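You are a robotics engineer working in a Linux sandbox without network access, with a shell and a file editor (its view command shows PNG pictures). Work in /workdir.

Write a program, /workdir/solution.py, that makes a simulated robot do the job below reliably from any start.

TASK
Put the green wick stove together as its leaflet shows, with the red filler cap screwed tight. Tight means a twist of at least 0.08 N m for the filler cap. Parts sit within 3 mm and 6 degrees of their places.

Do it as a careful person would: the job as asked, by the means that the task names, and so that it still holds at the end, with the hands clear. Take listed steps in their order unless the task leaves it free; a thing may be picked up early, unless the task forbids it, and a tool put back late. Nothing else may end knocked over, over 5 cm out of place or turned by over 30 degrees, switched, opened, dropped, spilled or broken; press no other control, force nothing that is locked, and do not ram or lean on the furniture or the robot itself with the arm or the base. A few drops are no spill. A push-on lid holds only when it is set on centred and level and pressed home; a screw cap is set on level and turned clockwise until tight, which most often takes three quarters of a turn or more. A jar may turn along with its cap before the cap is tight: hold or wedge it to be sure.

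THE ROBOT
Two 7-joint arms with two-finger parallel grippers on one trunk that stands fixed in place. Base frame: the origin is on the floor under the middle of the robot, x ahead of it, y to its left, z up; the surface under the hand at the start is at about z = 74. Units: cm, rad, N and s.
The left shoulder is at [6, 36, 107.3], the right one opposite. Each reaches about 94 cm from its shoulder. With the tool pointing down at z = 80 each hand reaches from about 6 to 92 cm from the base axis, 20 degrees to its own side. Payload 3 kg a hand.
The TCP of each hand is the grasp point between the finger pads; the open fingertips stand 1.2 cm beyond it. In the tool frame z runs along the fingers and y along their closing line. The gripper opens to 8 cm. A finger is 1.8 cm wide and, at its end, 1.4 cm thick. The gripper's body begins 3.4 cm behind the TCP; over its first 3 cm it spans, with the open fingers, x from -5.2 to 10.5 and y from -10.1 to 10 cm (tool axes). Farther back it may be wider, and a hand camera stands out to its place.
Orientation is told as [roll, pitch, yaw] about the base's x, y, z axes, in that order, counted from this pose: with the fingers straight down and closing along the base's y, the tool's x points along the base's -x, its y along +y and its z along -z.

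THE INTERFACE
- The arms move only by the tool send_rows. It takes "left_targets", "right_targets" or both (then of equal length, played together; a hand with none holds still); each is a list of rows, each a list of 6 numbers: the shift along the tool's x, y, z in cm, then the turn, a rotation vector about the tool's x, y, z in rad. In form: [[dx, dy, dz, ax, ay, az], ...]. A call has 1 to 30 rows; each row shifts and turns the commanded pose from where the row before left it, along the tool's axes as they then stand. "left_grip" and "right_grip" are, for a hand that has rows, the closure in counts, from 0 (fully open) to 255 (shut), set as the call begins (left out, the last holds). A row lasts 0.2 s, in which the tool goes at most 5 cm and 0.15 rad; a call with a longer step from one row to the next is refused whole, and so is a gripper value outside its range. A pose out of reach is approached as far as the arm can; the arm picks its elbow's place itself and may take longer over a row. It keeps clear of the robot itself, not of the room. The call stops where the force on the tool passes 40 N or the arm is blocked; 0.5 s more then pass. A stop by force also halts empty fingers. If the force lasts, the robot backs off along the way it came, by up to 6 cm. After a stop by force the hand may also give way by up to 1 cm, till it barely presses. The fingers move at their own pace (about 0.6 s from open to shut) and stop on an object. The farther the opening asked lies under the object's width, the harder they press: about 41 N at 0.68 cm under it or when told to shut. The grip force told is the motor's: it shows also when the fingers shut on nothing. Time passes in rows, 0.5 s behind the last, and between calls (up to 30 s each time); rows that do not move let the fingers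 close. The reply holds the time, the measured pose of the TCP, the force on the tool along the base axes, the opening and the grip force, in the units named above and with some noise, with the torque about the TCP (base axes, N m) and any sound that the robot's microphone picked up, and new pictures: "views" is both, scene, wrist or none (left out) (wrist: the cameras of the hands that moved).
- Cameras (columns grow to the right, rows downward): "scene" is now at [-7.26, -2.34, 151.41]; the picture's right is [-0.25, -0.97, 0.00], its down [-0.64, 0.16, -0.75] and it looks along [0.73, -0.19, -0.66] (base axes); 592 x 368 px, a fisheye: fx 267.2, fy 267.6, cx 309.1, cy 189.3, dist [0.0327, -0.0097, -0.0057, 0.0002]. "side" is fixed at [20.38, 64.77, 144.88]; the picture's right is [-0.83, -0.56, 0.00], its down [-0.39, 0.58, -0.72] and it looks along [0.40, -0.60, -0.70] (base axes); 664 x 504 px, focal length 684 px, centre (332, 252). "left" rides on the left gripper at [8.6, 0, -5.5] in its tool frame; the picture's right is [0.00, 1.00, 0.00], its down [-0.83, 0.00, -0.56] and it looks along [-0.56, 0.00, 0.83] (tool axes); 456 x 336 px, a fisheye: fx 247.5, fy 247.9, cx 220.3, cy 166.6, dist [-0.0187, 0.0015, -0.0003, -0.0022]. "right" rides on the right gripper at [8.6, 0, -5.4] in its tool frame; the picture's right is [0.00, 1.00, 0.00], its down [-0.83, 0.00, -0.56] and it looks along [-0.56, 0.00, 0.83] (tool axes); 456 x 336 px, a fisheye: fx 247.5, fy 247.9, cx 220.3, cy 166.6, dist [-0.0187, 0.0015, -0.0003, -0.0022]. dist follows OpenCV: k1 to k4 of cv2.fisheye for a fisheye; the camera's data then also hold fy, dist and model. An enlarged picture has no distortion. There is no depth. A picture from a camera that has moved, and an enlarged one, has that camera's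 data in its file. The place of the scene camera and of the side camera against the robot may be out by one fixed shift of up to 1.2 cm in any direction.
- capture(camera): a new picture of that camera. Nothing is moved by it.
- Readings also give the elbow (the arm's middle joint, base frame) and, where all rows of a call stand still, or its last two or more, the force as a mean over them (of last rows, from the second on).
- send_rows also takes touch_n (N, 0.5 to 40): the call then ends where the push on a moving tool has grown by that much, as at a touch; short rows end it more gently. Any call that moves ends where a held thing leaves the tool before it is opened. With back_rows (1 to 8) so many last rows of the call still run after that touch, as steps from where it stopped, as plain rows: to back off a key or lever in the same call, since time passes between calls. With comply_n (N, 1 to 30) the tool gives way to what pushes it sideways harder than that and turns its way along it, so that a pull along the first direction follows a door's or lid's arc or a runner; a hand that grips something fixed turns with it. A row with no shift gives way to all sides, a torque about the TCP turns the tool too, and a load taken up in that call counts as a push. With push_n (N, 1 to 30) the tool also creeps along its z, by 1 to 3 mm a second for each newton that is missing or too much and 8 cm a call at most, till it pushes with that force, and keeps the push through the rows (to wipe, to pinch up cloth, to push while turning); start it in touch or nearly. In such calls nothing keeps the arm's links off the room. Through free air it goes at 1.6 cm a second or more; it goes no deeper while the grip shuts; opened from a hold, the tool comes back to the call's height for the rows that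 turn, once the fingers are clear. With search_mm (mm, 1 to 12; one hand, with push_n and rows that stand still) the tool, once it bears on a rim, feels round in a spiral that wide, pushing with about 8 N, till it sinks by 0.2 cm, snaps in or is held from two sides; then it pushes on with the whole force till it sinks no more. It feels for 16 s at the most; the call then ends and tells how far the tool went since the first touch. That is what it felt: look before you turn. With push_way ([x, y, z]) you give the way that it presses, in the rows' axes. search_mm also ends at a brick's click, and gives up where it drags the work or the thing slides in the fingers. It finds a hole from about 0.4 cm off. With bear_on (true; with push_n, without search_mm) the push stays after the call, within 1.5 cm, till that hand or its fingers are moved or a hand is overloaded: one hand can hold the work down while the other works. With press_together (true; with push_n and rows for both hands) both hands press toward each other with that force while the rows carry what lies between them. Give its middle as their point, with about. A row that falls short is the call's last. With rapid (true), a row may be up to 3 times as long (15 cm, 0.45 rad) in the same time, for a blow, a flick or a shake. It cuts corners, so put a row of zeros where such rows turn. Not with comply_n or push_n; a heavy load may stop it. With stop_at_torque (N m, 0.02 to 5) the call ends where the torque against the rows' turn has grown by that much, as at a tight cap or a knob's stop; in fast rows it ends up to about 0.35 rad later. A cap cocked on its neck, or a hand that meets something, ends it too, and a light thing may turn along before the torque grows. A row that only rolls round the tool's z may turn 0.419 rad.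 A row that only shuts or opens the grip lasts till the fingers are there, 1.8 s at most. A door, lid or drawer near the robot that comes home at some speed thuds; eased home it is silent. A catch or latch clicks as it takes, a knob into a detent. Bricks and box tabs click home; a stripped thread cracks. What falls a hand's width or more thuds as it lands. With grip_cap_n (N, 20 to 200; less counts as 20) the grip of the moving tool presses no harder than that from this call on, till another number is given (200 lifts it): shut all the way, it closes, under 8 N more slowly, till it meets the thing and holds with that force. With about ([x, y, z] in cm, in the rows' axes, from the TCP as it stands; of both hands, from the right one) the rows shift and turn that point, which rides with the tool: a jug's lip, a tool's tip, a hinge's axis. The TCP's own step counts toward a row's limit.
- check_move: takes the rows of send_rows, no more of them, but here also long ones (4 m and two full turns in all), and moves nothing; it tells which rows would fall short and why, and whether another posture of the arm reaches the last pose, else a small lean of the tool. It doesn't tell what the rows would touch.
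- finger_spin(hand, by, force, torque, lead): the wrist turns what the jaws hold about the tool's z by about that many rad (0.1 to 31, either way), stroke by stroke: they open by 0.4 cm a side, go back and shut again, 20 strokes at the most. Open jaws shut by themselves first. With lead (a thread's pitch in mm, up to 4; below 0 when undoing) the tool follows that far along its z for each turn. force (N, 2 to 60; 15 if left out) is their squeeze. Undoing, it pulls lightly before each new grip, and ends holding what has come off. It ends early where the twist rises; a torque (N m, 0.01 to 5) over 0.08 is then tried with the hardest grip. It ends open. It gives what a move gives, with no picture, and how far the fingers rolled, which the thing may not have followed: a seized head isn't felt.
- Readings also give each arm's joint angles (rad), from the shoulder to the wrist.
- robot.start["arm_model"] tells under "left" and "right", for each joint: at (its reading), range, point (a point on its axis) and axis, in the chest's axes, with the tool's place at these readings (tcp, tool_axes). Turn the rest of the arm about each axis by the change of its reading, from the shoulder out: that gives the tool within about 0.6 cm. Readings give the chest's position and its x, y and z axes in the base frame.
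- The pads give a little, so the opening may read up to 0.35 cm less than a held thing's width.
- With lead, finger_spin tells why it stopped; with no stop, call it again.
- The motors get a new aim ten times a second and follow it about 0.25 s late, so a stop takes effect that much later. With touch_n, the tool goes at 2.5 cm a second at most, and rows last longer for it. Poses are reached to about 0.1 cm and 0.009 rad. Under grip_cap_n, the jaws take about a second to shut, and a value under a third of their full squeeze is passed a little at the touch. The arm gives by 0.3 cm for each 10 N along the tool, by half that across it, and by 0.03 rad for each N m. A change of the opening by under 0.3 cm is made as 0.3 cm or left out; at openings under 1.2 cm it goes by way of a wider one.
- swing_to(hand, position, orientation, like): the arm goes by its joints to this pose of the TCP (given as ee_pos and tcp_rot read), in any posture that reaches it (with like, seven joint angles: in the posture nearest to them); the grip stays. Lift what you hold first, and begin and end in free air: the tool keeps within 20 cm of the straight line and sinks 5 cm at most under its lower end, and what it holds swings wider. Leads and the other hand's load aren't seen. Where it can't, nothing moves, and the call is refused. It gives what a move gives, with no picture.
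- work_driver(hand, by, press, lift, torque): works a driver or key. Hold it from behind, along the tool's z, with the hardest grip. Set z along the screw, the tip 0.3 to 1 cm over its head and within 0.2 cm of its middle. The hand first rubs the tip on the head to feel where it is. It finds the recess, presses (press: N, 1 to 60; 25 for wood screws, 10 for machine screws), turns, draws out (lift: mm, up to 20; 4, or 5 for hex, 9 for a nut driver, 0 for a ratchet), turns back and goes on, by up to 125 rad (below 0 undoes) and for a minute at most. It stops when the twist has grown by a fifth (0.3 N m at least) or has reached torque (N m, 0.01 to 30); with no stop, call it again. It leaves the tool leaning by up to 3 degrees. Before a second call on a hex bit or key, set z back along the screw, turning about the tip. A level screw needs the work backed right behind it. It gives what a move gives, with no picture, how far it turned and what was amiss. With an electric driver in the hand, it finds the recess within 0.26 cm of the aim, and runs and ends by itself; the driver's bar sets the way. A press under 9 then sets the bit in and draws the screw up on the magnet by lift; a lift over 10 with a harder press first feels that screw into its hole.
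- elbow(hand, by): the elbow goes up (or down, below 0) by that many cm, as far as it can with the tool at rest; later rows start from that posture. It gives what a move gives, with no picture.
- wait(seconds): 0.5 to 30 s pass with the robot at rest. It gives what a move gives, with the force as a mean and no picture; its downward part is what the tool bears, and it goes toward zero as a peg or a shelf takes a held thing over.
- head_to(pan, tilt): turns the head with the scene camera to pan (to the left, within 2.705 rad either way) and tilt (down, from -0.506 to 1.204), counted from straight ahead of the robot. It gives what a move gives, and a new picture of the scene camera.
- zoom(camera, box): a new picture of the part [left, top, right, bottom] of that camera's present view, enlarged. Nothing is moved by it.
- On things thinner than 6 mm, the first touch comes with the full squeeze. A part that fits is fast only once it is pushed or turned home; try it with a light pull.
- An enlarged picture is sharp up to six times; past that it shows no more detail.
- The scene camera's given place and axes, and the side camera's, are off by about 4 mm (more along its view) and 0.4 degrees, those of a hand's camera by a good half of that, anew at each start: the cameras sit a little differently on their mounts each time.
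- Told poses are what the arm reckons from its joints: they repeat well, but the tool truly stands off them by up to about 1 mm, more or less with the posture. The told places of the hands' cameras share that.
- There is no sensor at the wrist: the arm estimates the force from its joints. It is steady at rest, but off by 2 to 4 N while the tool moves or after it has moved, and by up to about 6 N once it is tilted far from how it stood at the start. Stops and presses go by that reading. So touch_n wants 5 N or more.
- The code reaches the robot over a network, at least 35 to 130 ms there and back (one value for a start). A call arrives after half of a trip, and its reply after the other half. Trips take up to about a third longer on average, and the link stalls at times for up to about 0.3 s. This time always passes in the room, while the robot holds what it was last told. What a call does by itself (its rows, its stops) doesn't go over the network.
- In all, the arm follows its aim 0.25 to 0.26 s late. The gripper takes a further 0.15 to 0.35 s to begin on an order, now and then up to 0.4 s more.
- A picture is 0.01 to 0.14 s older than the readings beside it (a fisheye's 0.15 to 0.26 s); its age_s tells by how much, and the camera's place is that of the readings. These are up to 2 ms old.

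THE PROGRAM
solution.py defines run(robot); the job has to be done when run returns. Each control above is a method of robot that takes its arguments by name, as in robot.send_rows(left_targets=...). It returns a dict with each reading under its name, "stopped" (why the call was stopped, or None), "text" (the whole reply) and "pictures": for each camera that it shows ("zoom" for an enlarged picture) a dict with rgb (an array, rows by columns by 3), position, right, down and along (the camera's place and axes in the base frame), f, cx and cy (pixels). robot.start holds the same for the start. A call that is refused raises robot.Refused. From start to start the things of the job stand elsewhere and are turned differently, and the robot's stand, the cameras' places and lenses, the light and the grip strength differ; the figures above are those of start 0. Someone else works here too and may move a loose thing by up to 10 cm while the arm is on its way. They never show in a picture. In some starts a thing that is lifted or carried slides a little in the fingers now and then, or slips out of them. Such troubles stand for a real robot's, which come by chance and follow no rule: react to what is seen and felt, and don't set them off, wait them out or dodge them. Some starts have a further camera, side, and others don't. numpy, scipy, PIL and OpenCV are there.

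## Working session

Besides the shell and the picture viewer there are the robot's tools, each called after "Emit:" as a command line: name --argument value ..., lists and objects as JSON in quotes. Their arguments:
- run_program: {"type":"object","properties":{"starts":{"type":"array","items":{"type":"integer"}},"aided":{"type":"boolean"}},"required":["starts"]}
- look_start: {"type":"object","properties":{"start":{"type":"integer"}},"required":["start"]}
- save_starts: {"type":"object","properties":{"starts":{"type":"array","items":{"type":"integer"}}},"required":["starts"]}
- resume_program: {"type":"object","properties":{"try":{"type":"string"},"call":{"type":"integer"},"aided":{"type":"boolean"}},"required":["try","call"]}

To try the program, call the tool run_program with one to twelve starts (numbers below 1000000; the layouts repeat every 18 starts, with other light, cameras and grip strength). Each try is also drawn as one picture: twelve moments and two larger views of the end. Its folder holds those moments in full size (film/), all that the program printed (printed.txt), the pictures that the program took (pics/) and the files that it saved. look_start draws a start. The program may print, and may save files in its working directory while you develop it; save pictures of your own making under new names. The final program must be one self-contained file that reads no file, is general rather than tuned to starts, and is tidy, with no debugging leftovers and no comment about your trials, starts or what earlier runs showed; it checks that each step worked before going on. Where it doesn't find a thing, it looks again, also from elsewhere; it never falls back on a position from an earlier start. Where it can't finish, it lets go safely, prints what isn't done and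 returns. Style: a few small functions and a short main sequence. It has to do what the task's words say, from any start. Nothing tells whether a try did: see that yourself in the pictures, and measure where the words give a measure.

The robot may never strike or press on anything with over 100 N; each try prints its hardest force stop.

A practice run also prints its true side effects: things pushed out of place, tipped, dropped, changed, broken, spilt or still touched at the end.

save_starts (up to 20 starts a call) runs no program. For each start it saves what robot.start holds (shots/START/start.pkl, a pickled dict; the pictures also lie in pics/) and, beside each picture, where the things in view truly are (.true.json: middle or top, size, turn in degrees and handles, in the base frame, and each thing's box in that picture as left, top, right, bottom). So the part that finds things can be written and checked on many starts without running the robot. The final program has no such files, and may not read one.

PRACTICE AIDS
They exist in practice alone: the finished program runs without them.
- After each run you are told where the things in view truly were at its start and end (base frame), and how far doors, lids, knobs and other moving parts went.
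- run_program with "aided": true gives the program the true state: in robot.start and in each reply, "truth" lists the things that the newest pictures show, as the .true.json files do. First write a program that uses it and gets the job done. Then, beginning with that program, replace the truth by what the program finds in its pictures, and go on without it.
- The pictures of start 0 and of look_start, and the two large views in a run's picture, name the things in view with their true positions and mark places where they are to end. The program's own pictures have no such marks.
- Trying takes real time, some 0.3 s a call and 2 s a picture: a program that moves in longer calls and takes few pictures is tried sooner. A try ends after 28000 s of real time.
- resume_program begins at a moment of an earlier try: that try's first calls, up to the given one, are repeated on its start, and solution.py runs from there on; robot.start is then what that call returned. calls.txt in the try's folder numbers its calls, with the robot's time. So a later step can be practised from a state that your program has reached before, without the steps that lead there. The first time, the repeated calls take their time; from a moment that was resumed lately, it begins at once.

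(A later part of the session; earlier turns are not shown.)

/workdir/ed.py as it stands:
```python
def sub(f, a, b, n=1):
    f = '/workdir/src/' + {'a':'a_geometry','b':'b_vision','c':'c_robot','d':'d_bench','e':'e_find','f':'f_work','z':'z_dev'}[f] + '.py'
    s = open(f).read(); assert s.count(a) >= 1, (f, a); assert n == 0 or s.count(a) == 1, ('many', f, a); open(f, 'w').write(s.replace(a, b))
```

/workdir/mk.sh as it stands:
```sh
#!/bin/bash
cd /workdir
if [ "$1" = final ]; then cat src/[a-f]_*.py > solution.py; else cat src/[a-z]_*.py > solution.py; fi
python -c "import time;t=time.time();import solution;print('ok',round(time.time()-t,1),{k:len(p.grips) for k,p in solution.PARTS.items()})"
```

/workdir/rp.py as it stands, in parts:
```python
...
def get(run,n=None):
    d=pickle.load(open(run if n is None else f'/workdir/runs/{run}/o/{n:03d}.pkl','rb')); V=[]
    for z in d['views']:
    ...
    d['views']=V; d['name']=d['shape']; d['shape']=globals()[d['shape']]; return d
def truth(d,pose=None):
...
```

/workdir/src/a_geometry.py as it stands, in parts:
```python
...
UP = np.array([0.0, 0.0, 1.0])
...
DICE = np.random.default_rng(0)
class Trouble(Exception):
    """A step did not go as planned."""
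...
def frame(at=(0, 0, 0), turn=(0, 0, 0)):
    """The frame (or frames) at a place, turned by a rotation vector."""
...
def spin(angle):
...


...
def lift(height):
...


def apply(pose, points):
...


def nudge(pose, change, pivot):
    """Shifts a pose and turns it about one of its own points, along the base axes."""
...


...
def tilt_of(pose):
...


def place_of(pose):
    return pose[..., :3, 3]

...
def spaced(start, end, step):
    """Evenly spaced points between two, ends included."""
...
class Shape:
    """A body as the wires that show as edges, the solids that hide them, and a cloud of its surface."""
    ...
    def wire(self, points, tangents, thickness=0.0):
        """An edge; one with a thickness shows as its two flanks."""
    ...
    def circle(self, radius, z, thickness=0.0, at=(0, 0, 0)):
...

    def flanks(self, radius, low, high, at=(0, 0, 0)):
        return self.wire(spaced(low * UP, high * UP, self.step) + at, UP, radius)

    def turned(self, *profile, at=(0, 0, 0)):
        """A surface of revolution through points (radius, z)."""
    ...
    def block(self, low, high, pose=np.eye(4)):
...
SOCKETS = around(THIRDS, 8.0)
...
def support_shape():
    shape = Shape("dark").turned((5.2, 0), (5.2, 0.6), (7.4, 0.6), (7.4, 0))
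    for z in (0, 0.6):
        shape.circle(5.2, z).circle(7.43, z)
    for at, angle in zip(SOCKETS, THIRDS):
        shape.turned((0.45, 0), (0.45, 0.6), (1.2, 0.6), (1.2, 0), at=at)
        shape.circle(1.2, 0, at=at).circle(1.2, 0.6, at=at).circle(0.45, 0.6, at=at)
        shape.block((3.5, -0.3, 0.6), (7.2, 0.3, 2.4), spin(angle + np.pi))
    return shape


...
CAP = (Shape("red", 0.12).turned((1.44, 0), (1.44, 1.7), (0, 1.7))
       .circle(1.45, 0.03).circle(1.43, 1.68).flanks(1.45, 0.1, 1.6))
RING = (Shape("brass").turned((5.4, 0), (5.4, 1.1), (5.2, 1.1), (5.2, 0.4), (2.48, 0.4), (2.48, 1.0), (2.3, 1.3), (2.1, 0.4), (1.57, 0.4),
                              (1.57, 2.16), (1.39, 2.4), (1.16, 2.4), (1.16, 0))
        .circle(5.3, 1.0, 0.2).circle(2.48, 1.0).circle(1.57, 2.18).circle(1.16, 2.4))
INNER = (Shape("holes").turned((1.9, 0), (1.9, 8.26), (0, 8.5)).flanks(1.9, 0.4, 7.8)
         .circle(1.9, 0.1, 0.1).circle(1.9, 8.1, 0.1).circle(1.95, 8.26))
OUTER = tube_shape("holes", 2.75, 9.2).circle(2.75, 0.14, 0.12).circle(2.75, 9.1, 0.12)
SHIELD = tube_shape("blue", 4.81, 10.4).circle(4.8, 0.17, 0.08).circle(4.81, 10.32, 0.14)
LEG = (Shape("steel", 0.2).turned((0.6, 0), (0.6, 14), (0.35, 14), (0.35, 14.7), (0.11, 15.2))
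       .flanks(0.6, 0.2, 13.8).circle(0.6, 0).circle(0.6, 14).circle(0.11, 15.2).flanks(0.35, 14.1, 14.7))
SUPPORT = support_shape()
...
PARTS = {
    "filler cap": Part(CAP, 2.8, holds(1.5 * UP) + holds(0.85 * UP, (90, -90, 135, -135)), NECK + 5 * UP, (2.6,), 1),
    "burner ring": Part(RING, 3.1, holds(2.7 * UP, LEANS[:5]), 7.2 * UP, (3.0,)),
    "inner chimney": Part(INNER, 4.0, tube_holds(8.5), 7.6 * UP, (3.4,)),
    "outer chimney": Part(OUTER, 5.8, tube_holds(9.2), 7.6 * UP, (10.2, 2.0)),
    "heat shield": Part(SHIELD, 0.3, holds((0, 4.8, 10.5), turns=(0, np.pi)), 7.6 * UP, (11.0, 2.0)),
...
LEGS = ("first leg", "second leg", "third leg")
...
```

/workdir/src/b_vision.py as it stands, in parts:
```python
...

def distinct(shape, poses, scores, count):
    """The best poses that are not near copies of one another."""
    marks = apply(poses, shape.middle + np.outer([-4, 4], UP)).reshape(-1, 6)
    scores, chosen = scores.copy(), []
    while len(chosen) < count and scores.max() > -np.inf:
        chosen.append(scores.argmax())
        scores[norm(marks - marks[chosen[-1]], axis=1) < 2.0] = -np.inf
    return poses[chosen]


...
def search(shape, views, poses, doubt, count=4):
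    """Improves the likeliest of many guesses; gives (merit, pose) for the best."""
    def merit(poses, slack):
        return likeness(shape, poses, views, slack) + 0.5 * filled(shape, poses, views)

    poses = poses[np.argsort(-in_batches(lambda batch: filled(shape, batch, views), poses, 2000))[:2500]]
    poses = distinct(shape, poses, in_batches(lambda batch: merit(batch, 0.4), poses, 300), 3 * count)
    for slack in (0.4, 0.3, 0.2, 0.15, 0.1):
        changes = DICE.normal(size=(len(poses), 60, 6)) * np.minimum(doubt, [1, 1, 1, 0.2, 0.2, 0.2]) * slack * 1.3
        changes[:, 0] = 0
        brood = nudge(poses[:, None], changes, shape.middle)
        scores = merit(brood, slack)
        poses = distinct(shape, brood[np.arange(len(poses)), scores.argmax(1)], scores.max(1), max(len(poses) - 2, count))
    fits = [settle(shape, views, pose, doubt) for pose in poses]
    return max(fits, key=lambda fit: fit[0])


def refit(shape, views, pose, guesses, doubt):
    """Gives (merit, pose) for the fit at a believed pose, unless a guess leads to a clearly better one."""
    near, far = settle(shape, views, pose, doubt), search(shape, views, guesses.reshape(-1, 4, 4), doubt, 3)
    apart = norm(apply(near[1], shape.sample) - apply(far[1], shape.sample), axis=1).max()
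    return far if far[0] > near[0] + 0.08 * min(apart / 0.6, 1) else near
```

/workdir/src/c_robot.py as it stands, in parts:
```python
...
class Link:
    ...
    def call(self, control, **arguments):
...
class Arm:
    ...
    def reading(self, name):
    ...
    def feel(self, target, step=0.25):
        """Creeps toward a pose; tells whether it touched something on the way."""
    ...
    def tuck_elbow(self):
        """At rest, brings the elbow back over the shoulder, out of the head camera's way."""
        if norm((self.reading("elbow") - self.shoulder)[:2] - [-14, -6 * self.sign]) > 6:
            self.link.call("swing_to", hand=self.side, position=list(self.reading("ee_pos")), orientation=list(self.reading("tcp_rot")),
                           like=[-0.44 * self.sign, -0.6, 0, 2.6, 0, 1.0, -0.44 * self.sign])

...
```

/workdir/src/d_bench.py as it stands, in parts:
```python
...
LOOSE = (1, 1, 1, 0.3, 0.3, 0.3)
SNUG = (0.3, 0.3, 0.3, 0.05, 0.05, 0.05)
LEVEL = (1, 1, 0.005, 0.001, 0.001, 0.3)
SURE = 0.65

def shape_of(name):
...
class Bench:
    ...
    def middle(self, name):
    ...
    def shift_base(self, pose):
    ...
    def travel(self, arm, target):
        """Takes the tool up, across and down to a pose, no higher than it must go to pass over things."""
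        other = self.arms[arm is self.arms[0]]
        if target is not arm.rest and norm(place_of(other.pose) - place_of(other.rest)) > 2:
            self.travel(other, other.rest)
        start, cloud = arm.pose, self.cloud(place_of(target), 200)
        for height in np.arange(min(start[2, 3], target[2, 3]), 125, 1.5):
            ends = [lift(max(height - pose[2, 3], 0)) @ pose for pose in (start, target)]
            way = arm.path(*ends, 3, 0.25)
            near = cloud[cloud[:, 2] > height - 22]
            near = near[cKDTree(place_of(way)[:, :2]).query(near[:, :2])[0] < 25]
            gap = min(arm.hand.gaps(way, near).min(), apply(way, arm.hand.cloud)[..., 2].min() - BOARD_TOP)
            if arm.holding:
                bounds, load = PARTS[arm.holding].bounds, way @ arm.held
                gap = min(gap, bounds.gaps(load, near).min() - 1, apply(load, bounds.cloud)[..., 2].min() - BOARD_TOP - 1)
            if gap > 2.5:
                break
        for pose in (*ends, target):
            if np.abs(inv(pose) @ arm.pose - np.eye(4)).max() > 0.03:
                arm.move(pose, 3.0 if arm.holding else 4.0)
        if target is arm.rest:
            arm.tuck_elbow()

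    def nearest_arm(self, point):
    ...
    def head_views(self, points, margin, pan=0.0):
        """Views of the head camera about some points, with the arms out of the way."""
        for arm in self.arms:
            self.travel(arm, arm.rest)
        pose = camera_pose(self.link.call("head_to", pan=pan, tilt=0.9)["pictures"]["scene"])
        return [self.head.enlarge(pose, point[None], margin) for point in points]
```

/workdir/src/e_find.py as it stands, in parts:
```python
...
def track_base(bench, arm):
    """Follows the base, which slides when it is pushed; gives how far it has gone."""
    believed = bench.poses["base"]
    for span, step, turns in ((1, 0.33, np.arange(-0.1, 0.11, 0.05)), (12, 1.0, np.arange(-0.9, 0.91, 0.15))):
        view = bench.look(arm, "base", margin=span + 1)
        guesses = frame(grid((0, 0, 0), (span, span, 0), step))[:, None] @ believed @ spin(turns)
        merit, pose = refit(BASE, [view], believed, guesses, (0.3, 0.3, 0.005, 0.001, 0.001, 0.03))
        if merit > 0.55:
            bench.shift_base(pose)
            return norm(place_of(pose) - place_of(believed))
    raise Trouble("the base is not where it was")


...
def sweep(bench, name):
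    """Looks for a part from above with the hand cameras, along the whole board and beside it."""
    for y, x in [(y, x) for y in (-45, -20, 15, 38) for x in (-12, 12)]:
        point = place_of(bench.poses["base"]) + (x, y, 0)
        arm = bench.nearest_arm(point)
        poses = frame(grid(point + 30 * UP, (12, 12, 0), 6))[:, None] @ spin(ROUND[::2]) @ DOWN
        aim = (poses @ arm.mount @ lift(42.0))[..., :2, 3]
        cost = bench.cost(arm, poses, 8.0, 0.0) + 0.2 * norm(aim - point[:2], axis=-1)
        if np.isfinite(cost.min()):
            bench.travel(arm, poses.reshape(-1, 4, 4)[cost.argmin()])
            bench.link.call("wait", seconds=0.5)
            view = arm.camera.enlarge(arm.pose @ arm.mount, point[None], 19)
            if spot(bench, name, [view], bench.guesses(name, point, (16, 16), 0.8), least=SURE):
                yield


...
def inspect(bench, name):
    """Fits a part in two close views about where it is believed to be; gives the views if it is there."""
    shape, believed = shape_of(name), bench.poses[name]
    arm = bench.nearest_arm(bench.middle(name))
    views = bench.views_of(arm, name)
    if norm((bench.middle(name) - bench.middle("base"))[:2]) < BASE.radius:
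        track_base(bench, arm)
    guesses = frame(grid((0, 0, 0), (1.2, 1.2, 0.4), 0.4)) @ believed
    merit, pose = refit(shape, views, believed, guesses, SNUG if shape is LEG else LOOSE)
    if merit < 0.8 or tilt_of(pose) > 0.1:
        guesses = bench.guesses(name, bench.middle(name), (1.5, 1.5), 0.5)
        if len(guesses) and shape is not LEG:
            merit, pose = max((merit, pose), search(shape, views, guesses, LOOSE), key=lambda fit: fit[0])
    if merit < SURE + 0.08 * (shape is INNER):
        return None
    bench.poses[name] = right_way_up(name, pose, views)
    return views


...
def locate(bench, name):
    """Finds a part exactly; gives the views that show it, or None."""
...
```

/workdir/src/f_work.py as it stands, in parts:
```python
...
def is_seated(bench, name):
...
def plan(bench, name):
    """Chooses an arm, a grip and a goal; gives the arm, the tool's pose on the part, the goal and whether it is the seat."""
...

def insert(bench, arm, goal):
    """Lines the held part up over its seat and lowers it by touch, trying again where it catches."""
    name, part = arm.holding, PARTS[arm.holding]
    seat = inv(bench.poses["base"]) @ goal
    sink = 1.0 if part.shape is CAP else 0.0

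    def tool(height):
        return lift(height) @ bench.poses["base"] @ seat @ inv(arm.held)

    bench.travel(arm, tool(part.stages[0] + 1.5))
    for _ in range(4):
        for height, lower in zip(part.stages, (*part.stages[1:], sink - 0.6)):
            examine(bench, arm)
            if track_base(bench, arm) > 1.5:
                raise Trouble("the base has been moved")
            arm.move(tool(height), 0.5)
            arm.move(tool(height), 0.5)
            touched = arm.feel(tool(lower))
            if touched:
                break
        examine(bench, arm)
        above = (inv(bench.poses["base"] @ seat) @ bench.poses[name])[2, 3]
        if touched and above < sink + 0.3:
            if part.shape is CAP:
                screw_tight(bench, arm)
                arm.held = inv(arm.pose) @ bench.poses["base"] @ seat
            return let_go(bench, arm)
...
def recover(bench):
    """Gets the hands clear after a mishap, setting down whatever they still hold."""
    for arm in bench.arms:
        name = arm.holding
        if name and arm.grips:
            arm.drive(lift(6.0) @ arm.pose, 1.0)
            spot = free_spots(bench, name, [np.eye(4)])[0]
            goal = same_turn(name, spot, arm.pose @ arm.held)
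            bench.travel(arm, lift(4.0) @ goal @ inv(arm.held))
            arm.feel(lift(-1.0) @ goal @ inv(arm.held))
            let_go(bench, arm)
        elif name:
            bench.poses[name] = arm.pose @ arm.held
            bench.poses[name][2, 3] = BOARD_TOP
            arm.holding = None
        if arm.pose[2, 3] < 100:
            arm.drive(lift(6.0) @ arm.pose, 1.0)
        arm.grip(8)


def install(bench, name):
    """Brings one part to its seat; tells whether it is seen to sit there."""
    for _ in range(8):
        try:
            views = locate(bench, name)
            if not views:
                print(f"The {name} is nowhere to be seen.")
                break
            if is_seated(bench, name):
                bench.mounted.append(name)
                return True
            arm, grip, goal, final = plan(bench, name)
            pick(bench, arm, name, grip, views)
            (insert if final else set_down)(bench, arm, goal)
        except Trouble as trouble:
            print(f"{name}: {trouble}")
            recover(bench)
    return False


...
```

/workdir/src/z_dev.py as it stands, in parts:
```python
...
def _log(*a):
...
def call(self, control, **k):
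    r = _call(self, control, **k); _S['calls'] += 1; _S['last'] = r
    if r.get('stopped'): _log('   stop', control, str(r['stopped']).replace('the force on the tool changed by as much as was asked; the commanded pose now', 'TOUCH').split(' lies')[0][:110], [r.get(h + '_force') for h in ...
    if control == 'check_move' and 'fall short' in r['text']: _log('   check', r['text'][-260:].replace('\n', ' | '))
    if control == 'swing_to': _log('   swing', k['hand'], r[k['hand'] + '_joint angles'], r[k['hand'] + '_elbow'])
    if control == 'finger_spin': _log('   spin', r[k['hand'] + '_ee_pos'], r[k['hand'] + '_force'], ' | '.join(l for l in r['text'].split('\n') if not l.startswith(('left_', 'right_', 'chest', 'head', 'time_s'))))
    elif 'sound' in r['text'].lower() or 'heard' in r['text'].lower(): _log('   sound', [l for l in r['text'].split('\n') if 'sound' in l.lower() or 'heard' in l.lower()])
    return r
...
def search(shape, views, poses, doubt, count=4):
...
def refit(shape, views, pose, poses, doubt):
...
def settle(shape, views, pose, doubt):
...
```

View /tmp/a.png

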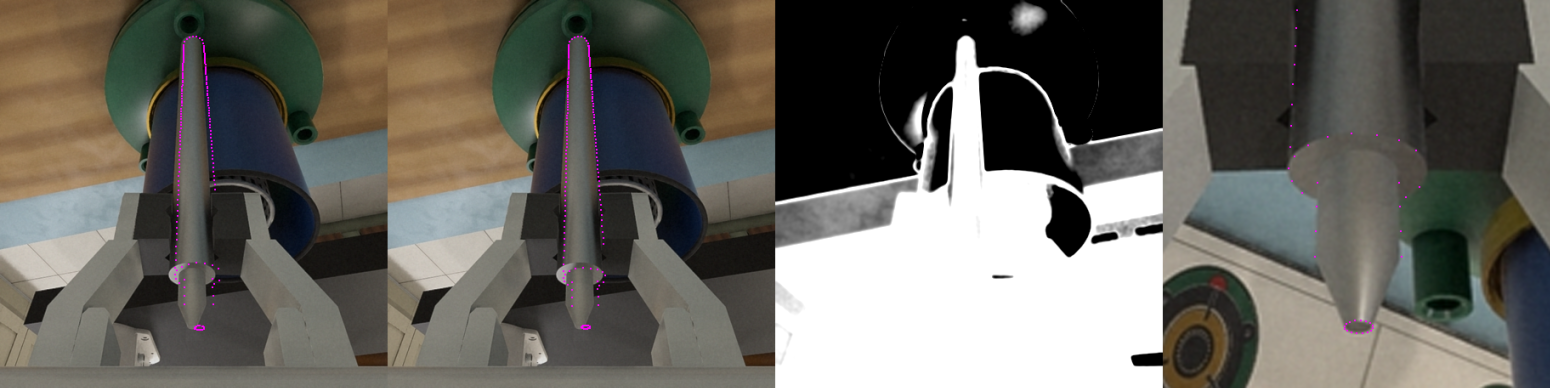

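```bash
cd /workdir && python - <<'EOF'
from ed import sub
sub('a', '''    def flanks(self, radius, low, high, at=(0, 0, 0)):
        return self.wire(spaced(low * UP, high * UP, self.step) + at, UP, radius)''',
'''    def flanks(self, radius, low, high, at=(0, 0, 0), step=None):
        return self.wire(spaced(low * UP, high * UP, step or self.step) + at, UP, radius)''')
sub('a', '''.flanks(0.6, 0.2, 13.8).circle(0.6, 0).circle(0.6, 14).circle(0.11, 15.2).flanks(0.35, 14.1, 14.7))''',
'''.flanks(0.6, 0.2, 13.8, step=0.5).circle(0.6, 0).circle(0.6, 14).circle(0.1, 15.2).flanks(0.34, 14.1, 14.7, step=0.06))''')
sub('a', 'LEG = (Shape("steel", 0.2)', 'LEG = (Shape("steel", 0.12)')
sub('a', '''        shape.circle(5.2, z).circle(7.43, z)''', '''        shape.circle(5.28, z).circle(7.43, z)''')
sub('a', 'turned((5.2, 0), (5.2, 0.6), (7.4, 0.6), (7.4, 0))', 'turned((5.3, 0), (5.3, 0.6), (7.4, 0.6), (7.4, 0))')
sub('a', '''        shape.block((3.5, -0.3, 0.6), (7.2, 0.3, 2.4), spin(angle + np.pi))
''', '''        shape.block((3.6, -0.3, 0.6), (7.2, 0.3, 2.4), spin(angle + np.pi))
    flat = shape.wires[:, :2]
    joints = (norm(flat, axis=1) < 7.44) & (norm(flat[:, None] - SOCKETS[:, :2], axis=-1).min(1) < 1.21)
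    shape.wires = shape.wires[~joints]
''')
sub('b', '''    near, far = settle(shape, views, pose, doubt), search(shape, views, guesses.reshape(-1, 4, 4), doubt, 3)
''', '''    near = max(settle(shape, views, pose, doubt), search(shape, views, pose[None], np.multiply(doubt, 0.6), 1), key=merit_of)
    far = search(shape, views, guesses.reshape(-1, 4, 4), doubt, 3)
''')
sub('b', '    return max(fits, key=lambda fit: fit[0])\n', '    return max(fits, key=merit_of)\n')
sub('b', '''def distinct(''', '''def merit_of(fit):
    return fit[0]


def distinct(''')
sub('e', '''    merit, pose = refit(shape, views, believed, guesses, SNUG if shape is LEG else LOOSE)
    if merit < 0.8 or tilt_of(pose) > 0.1:
        guesses = bench.guesses(name, bench.middle(name), (1.5, 1.5), 0.5)
        if len(guesses) and shape is not LEG:
            merit, pose = max((merit, pose), search(shape, views, guesses, LOOSE), key=lambda fit: fit[0])
''', '''    fit = refit(shape, views, believed, guesses, SNUG)
    if fit[0] < 0.75 or tilt_of(fit[1]) > 0.1:
        askew = nudge(believed, DICE.normal(size=(2400, 6)) * [1, 1, 1, 0.2, 0.2, 0.2], shape.middle)
        for guesses in (askew, bench.guesses(name, bench.middle(name), (1.5, 1.5), 0.5)):
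            if len(guesses):
                fit = max(fit, search(shape, views, guesses, LOOSE), key=merit_of)
    merit, pose = fit
''')
sub('e', '''        if merit > 0.55:
            bench.shift_base(pose)
            return norm(place_of(pose) - place_of(believed))
    raise Trouble("the base is not where it was")''', '''        if merit > 0.52:
            bench.shift_base(pose)
            break
    return norm(place_of(bench.poses["base"]) - place_of(believed))''')
sub('e', 'gives how far it has gone."""', 'gives how far it is seen to have gone."""')
sub('f', '''def insert(bench''', '''def thread_pins(bench, arm, goal):
    """Lowers the support's lugs one by one, each over its own pin, since the legs lean in their sockets."""
    tips = np.array([apply(bench.poses[leg], 2 * LEG.middle[None])[0] for leg in LEGS])
    lugs, heights = apply(goal, SOCKETS), np.full(3, 1.7)
    for k, lug in enumerate(lugs):
        aside = (tips[norm(tips - lug, axis=1).argmin()] - lug) * [1, 1, 0]
        for heights[k] in (1.7, 0.75):
            turn = Rotation.align_vectors(SOCKETS + np.outer(heights - heights.mean(), UP), SOCKETS)[0].as_rotvec()
            if arm.feel(frame(aside) @ goal @ frame(heights.mean() * UP, turn) @ inv(arm.held), 0.2):
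                return
    arm.feel(lift(0.6) @ goal @ inv(arm.held), 0.2)


def insert(bench''')
sub('f', '''            if track_base(bench, arm) > 1.5:
''', '''            if part.shape is not SUPPORT and track_base(bench, arm) > 1.5:
''')
sub('f', '''            touched = arm.feel(tool(lower))
''', '''            if part.shape is SUPPORT:
                thread_pins(bench, arm, bench.poses["base"] @ seat)
            touched = arm.feel(tool(lower))
''')
sub('c', '- [-14, -6 * self.sign]) > 6:', '- [-13, -6 * self.sign]) > 6:')
sub('z', "    if control == 'swing_to': _log('   swing', k['hand'], r[k['hand'] + '_joint angles'], r[k['hand'] + '_elbow'])\n", "")
EOF
./mk.sh; python - <<'EOF'
from rp import *
for n in (68,69):
    d=get('016_start3',n); m,p=refit(LEG,d['views'],d['start'],d['poses'].astype(float),SNUG); t=truth(d); print(m,apply(p,LEG.middle[None])[0]-t['centre'],np.degrees(tilt_of(p)))
    for s in (1,2.3): print('  slid',s,settle(LEG,d['views'],lift(-s)@p,SNUG)[0])
for r,n in (('016_start12',97),('016_start12',99),('016_start2',110),('016_start12',92)):
    d=get(r,n); print(d['merit'],settle(SUPPORT,d['views'],d['pose'],SNUG)[0])
EOF
grep swing runs/016_start2/log.txt | cut -c1-120 | head -12
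```

```text
ok 0.4 {'filler cap': 39, 'burner ring': 15, 'inner chimney': 35, 'outer chimney': 33, 'heat shield': 54, 'pan support': 26, 'first leg': 18, 'second leg': 18, 'third leg': 18}
0.7487064449213154 [-0.05  0.02  0.04] 0.28372033974585453
  slid 1 0.529536527189024
  slid 2.3 0.5766392033002228
0.8267809656149401 [-0.1   0.1   0.01] 0.41611353517491617
  slid 1 0.599703210805659
  slid 2.3 0.5513894167885394
0.5747465967968031 0.6654974176307111
0.5679611155176263 0.6827368917856373
0.59901581764257 0.6747394296758084
0.6819157677023354 0.7341171899423632
[3 5s]    swing left [-0.452, -0.723, 0.016, 2.599, 0.01, 1.265, -0.445] [-7.18, 29.52, 136.51]
[29 46s]    swing right [0.178, -0.836, -0.496, 2.587, -0.372, 1.342, -0.091] [-11.62, -43.19, 133.88]
[44 74s]    swing left [-0.457, -0.721, 0.017, 2.601, 0.009, 1.267, -0.447] [-7.09, 29.39, 136.49]
[47 76s]    swing right [0.176, -0.833, -0.49, 2.585, -0.367, 1.34, -0.082] [-11.5, -43.08, 133.91]
[55 82s]    swing right [0.175, -0.836, -0.492, 2.588, -0.368, 1.34, -0.084] [-11.61, -43.1, 133.91]
[153 272s]    swing left [-0.45, -0.723, 0.014, 2.601, 0.005, 1.265, -0.443] [-7.2, 29.51, 136.4]
[250 408s]    swing right [0.173, -0.834, -0.49, 2.588, -0.365, 1.335, -0.082] [-11.6, -42.99, 133.92]
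[263 430s]    swing left [-0.457, -0.726, 0.021, 2.604, 0.009, 1.258, -0.447] [-7.21, 29.29, 136.4]
[392 600s]    swing right [0.182, -0.836, -0.499, 2.587, -0.372, 1.339, -0.08] [-11.61, -43.21, 133.91]
[402 606s]    swing right [0.182, -0.84, -0.496, 2.587, -0.372, 1.344, -0.079] [-11.7, -43.2, 133.81]
[444 672s]    swing right [0.18, -0.834, -0.492, 2.587, -0.372, 1.34, -0.079] [-11.5, -43.19, 133.89]
```

```bash
cd /workdir && python - <<'EOF'
from ed import sub
sub('c', '''        if norm((self.reading("elbow") - self.shoulder)[:2] - [-13, -6 * self.sign]) > 6:
            self.link.call("swing_to", hand=self.side, position=list(self.reading("ee_pos")), orientation=list(self.reading("tcp_rot")),
                           like=[-0.44 * self.sign, -0.6, 0, 2.6, 0, 1.0, -0.44 * self.sign])
''', '''        self.link.call("swing_to", hand=self.side, position=place_of(self.rest).tolist(), orientation=[0, 0, 0],
                       like=[-0.44 * self.sign, -0.72, 0, 2.6, 0, 1.26, -0.44 * self.sign])
''')
sub('d', '''        other = self.arms[arm is self.arms[0]]
        if target is not arm.rest and norm(place_of(other.pose) - place_of(other.rest)) > 2:
            self.travel(other, other.rest)
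''', '''        if target is not arm.rest:
            self.park(self.arms[arm is self.arms[0]])
''')
sub('d', '''        if target is arm.rest:
            arm.tuck_elbow()
''', '''
    def park(self, *arms):
        for arm in arms:
            if norm(place_of(arm.pose) - place_of(arm.rest)) > 2:
                self.travel(arm, arm.rest)
                arm.tuck_elbow()
''')
sub('d', '''        for arm in self.arms:
            self.travel(arm, arm.rest)
''', '''        self.park(*self.arms)
''')
sub('f', '''        for arm in bench.arms:
            bench.travel(arm, arm.rest)
''', '''        bench.park(*bench.arms)
''')
sub('d', 'SURE = 0.65', 'SURE = {CAP: 0.65, RING: 0.6, INNER: 0.73, OUTER: 0.68, SHIELD: 0.6, LEG: 0.65, SUPPORT: 0.55}')
sub('e', 'if merit < SURE + 0.08 * (shape is INNER):', 'if merit < SURE[shape]:')
sub('e', 'least=SURE', 'least=SURE[shape_of(name)]')
sub('f', '''            arm, grip, goal, final = plan(bench, name)
''', '''            arm, grip, goal, final = plan(bench, name)
''')
sub('f', '''    for _ in range(8):
        try:
            views = locate(bench, name)
''', '''    for attempt in range(8):
        try:
            if PARTS[name].shape is SUPPORT and attempt and not is_seated(bench, name):
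                for leg in LEGS:
                    inspect(bench, leg)
            views = locate(bench, name)
''')
EOF
./mk.sh
```

```text
ok 0.4 {'filler cap': 39, 'burner ring': 15, 'inner chimney': 35, 'outer chimney': 33, 'heat shield': 54, 'pan support': 26, 'first leg': 18, 'second leg': 18, 'third leg': 18}
```

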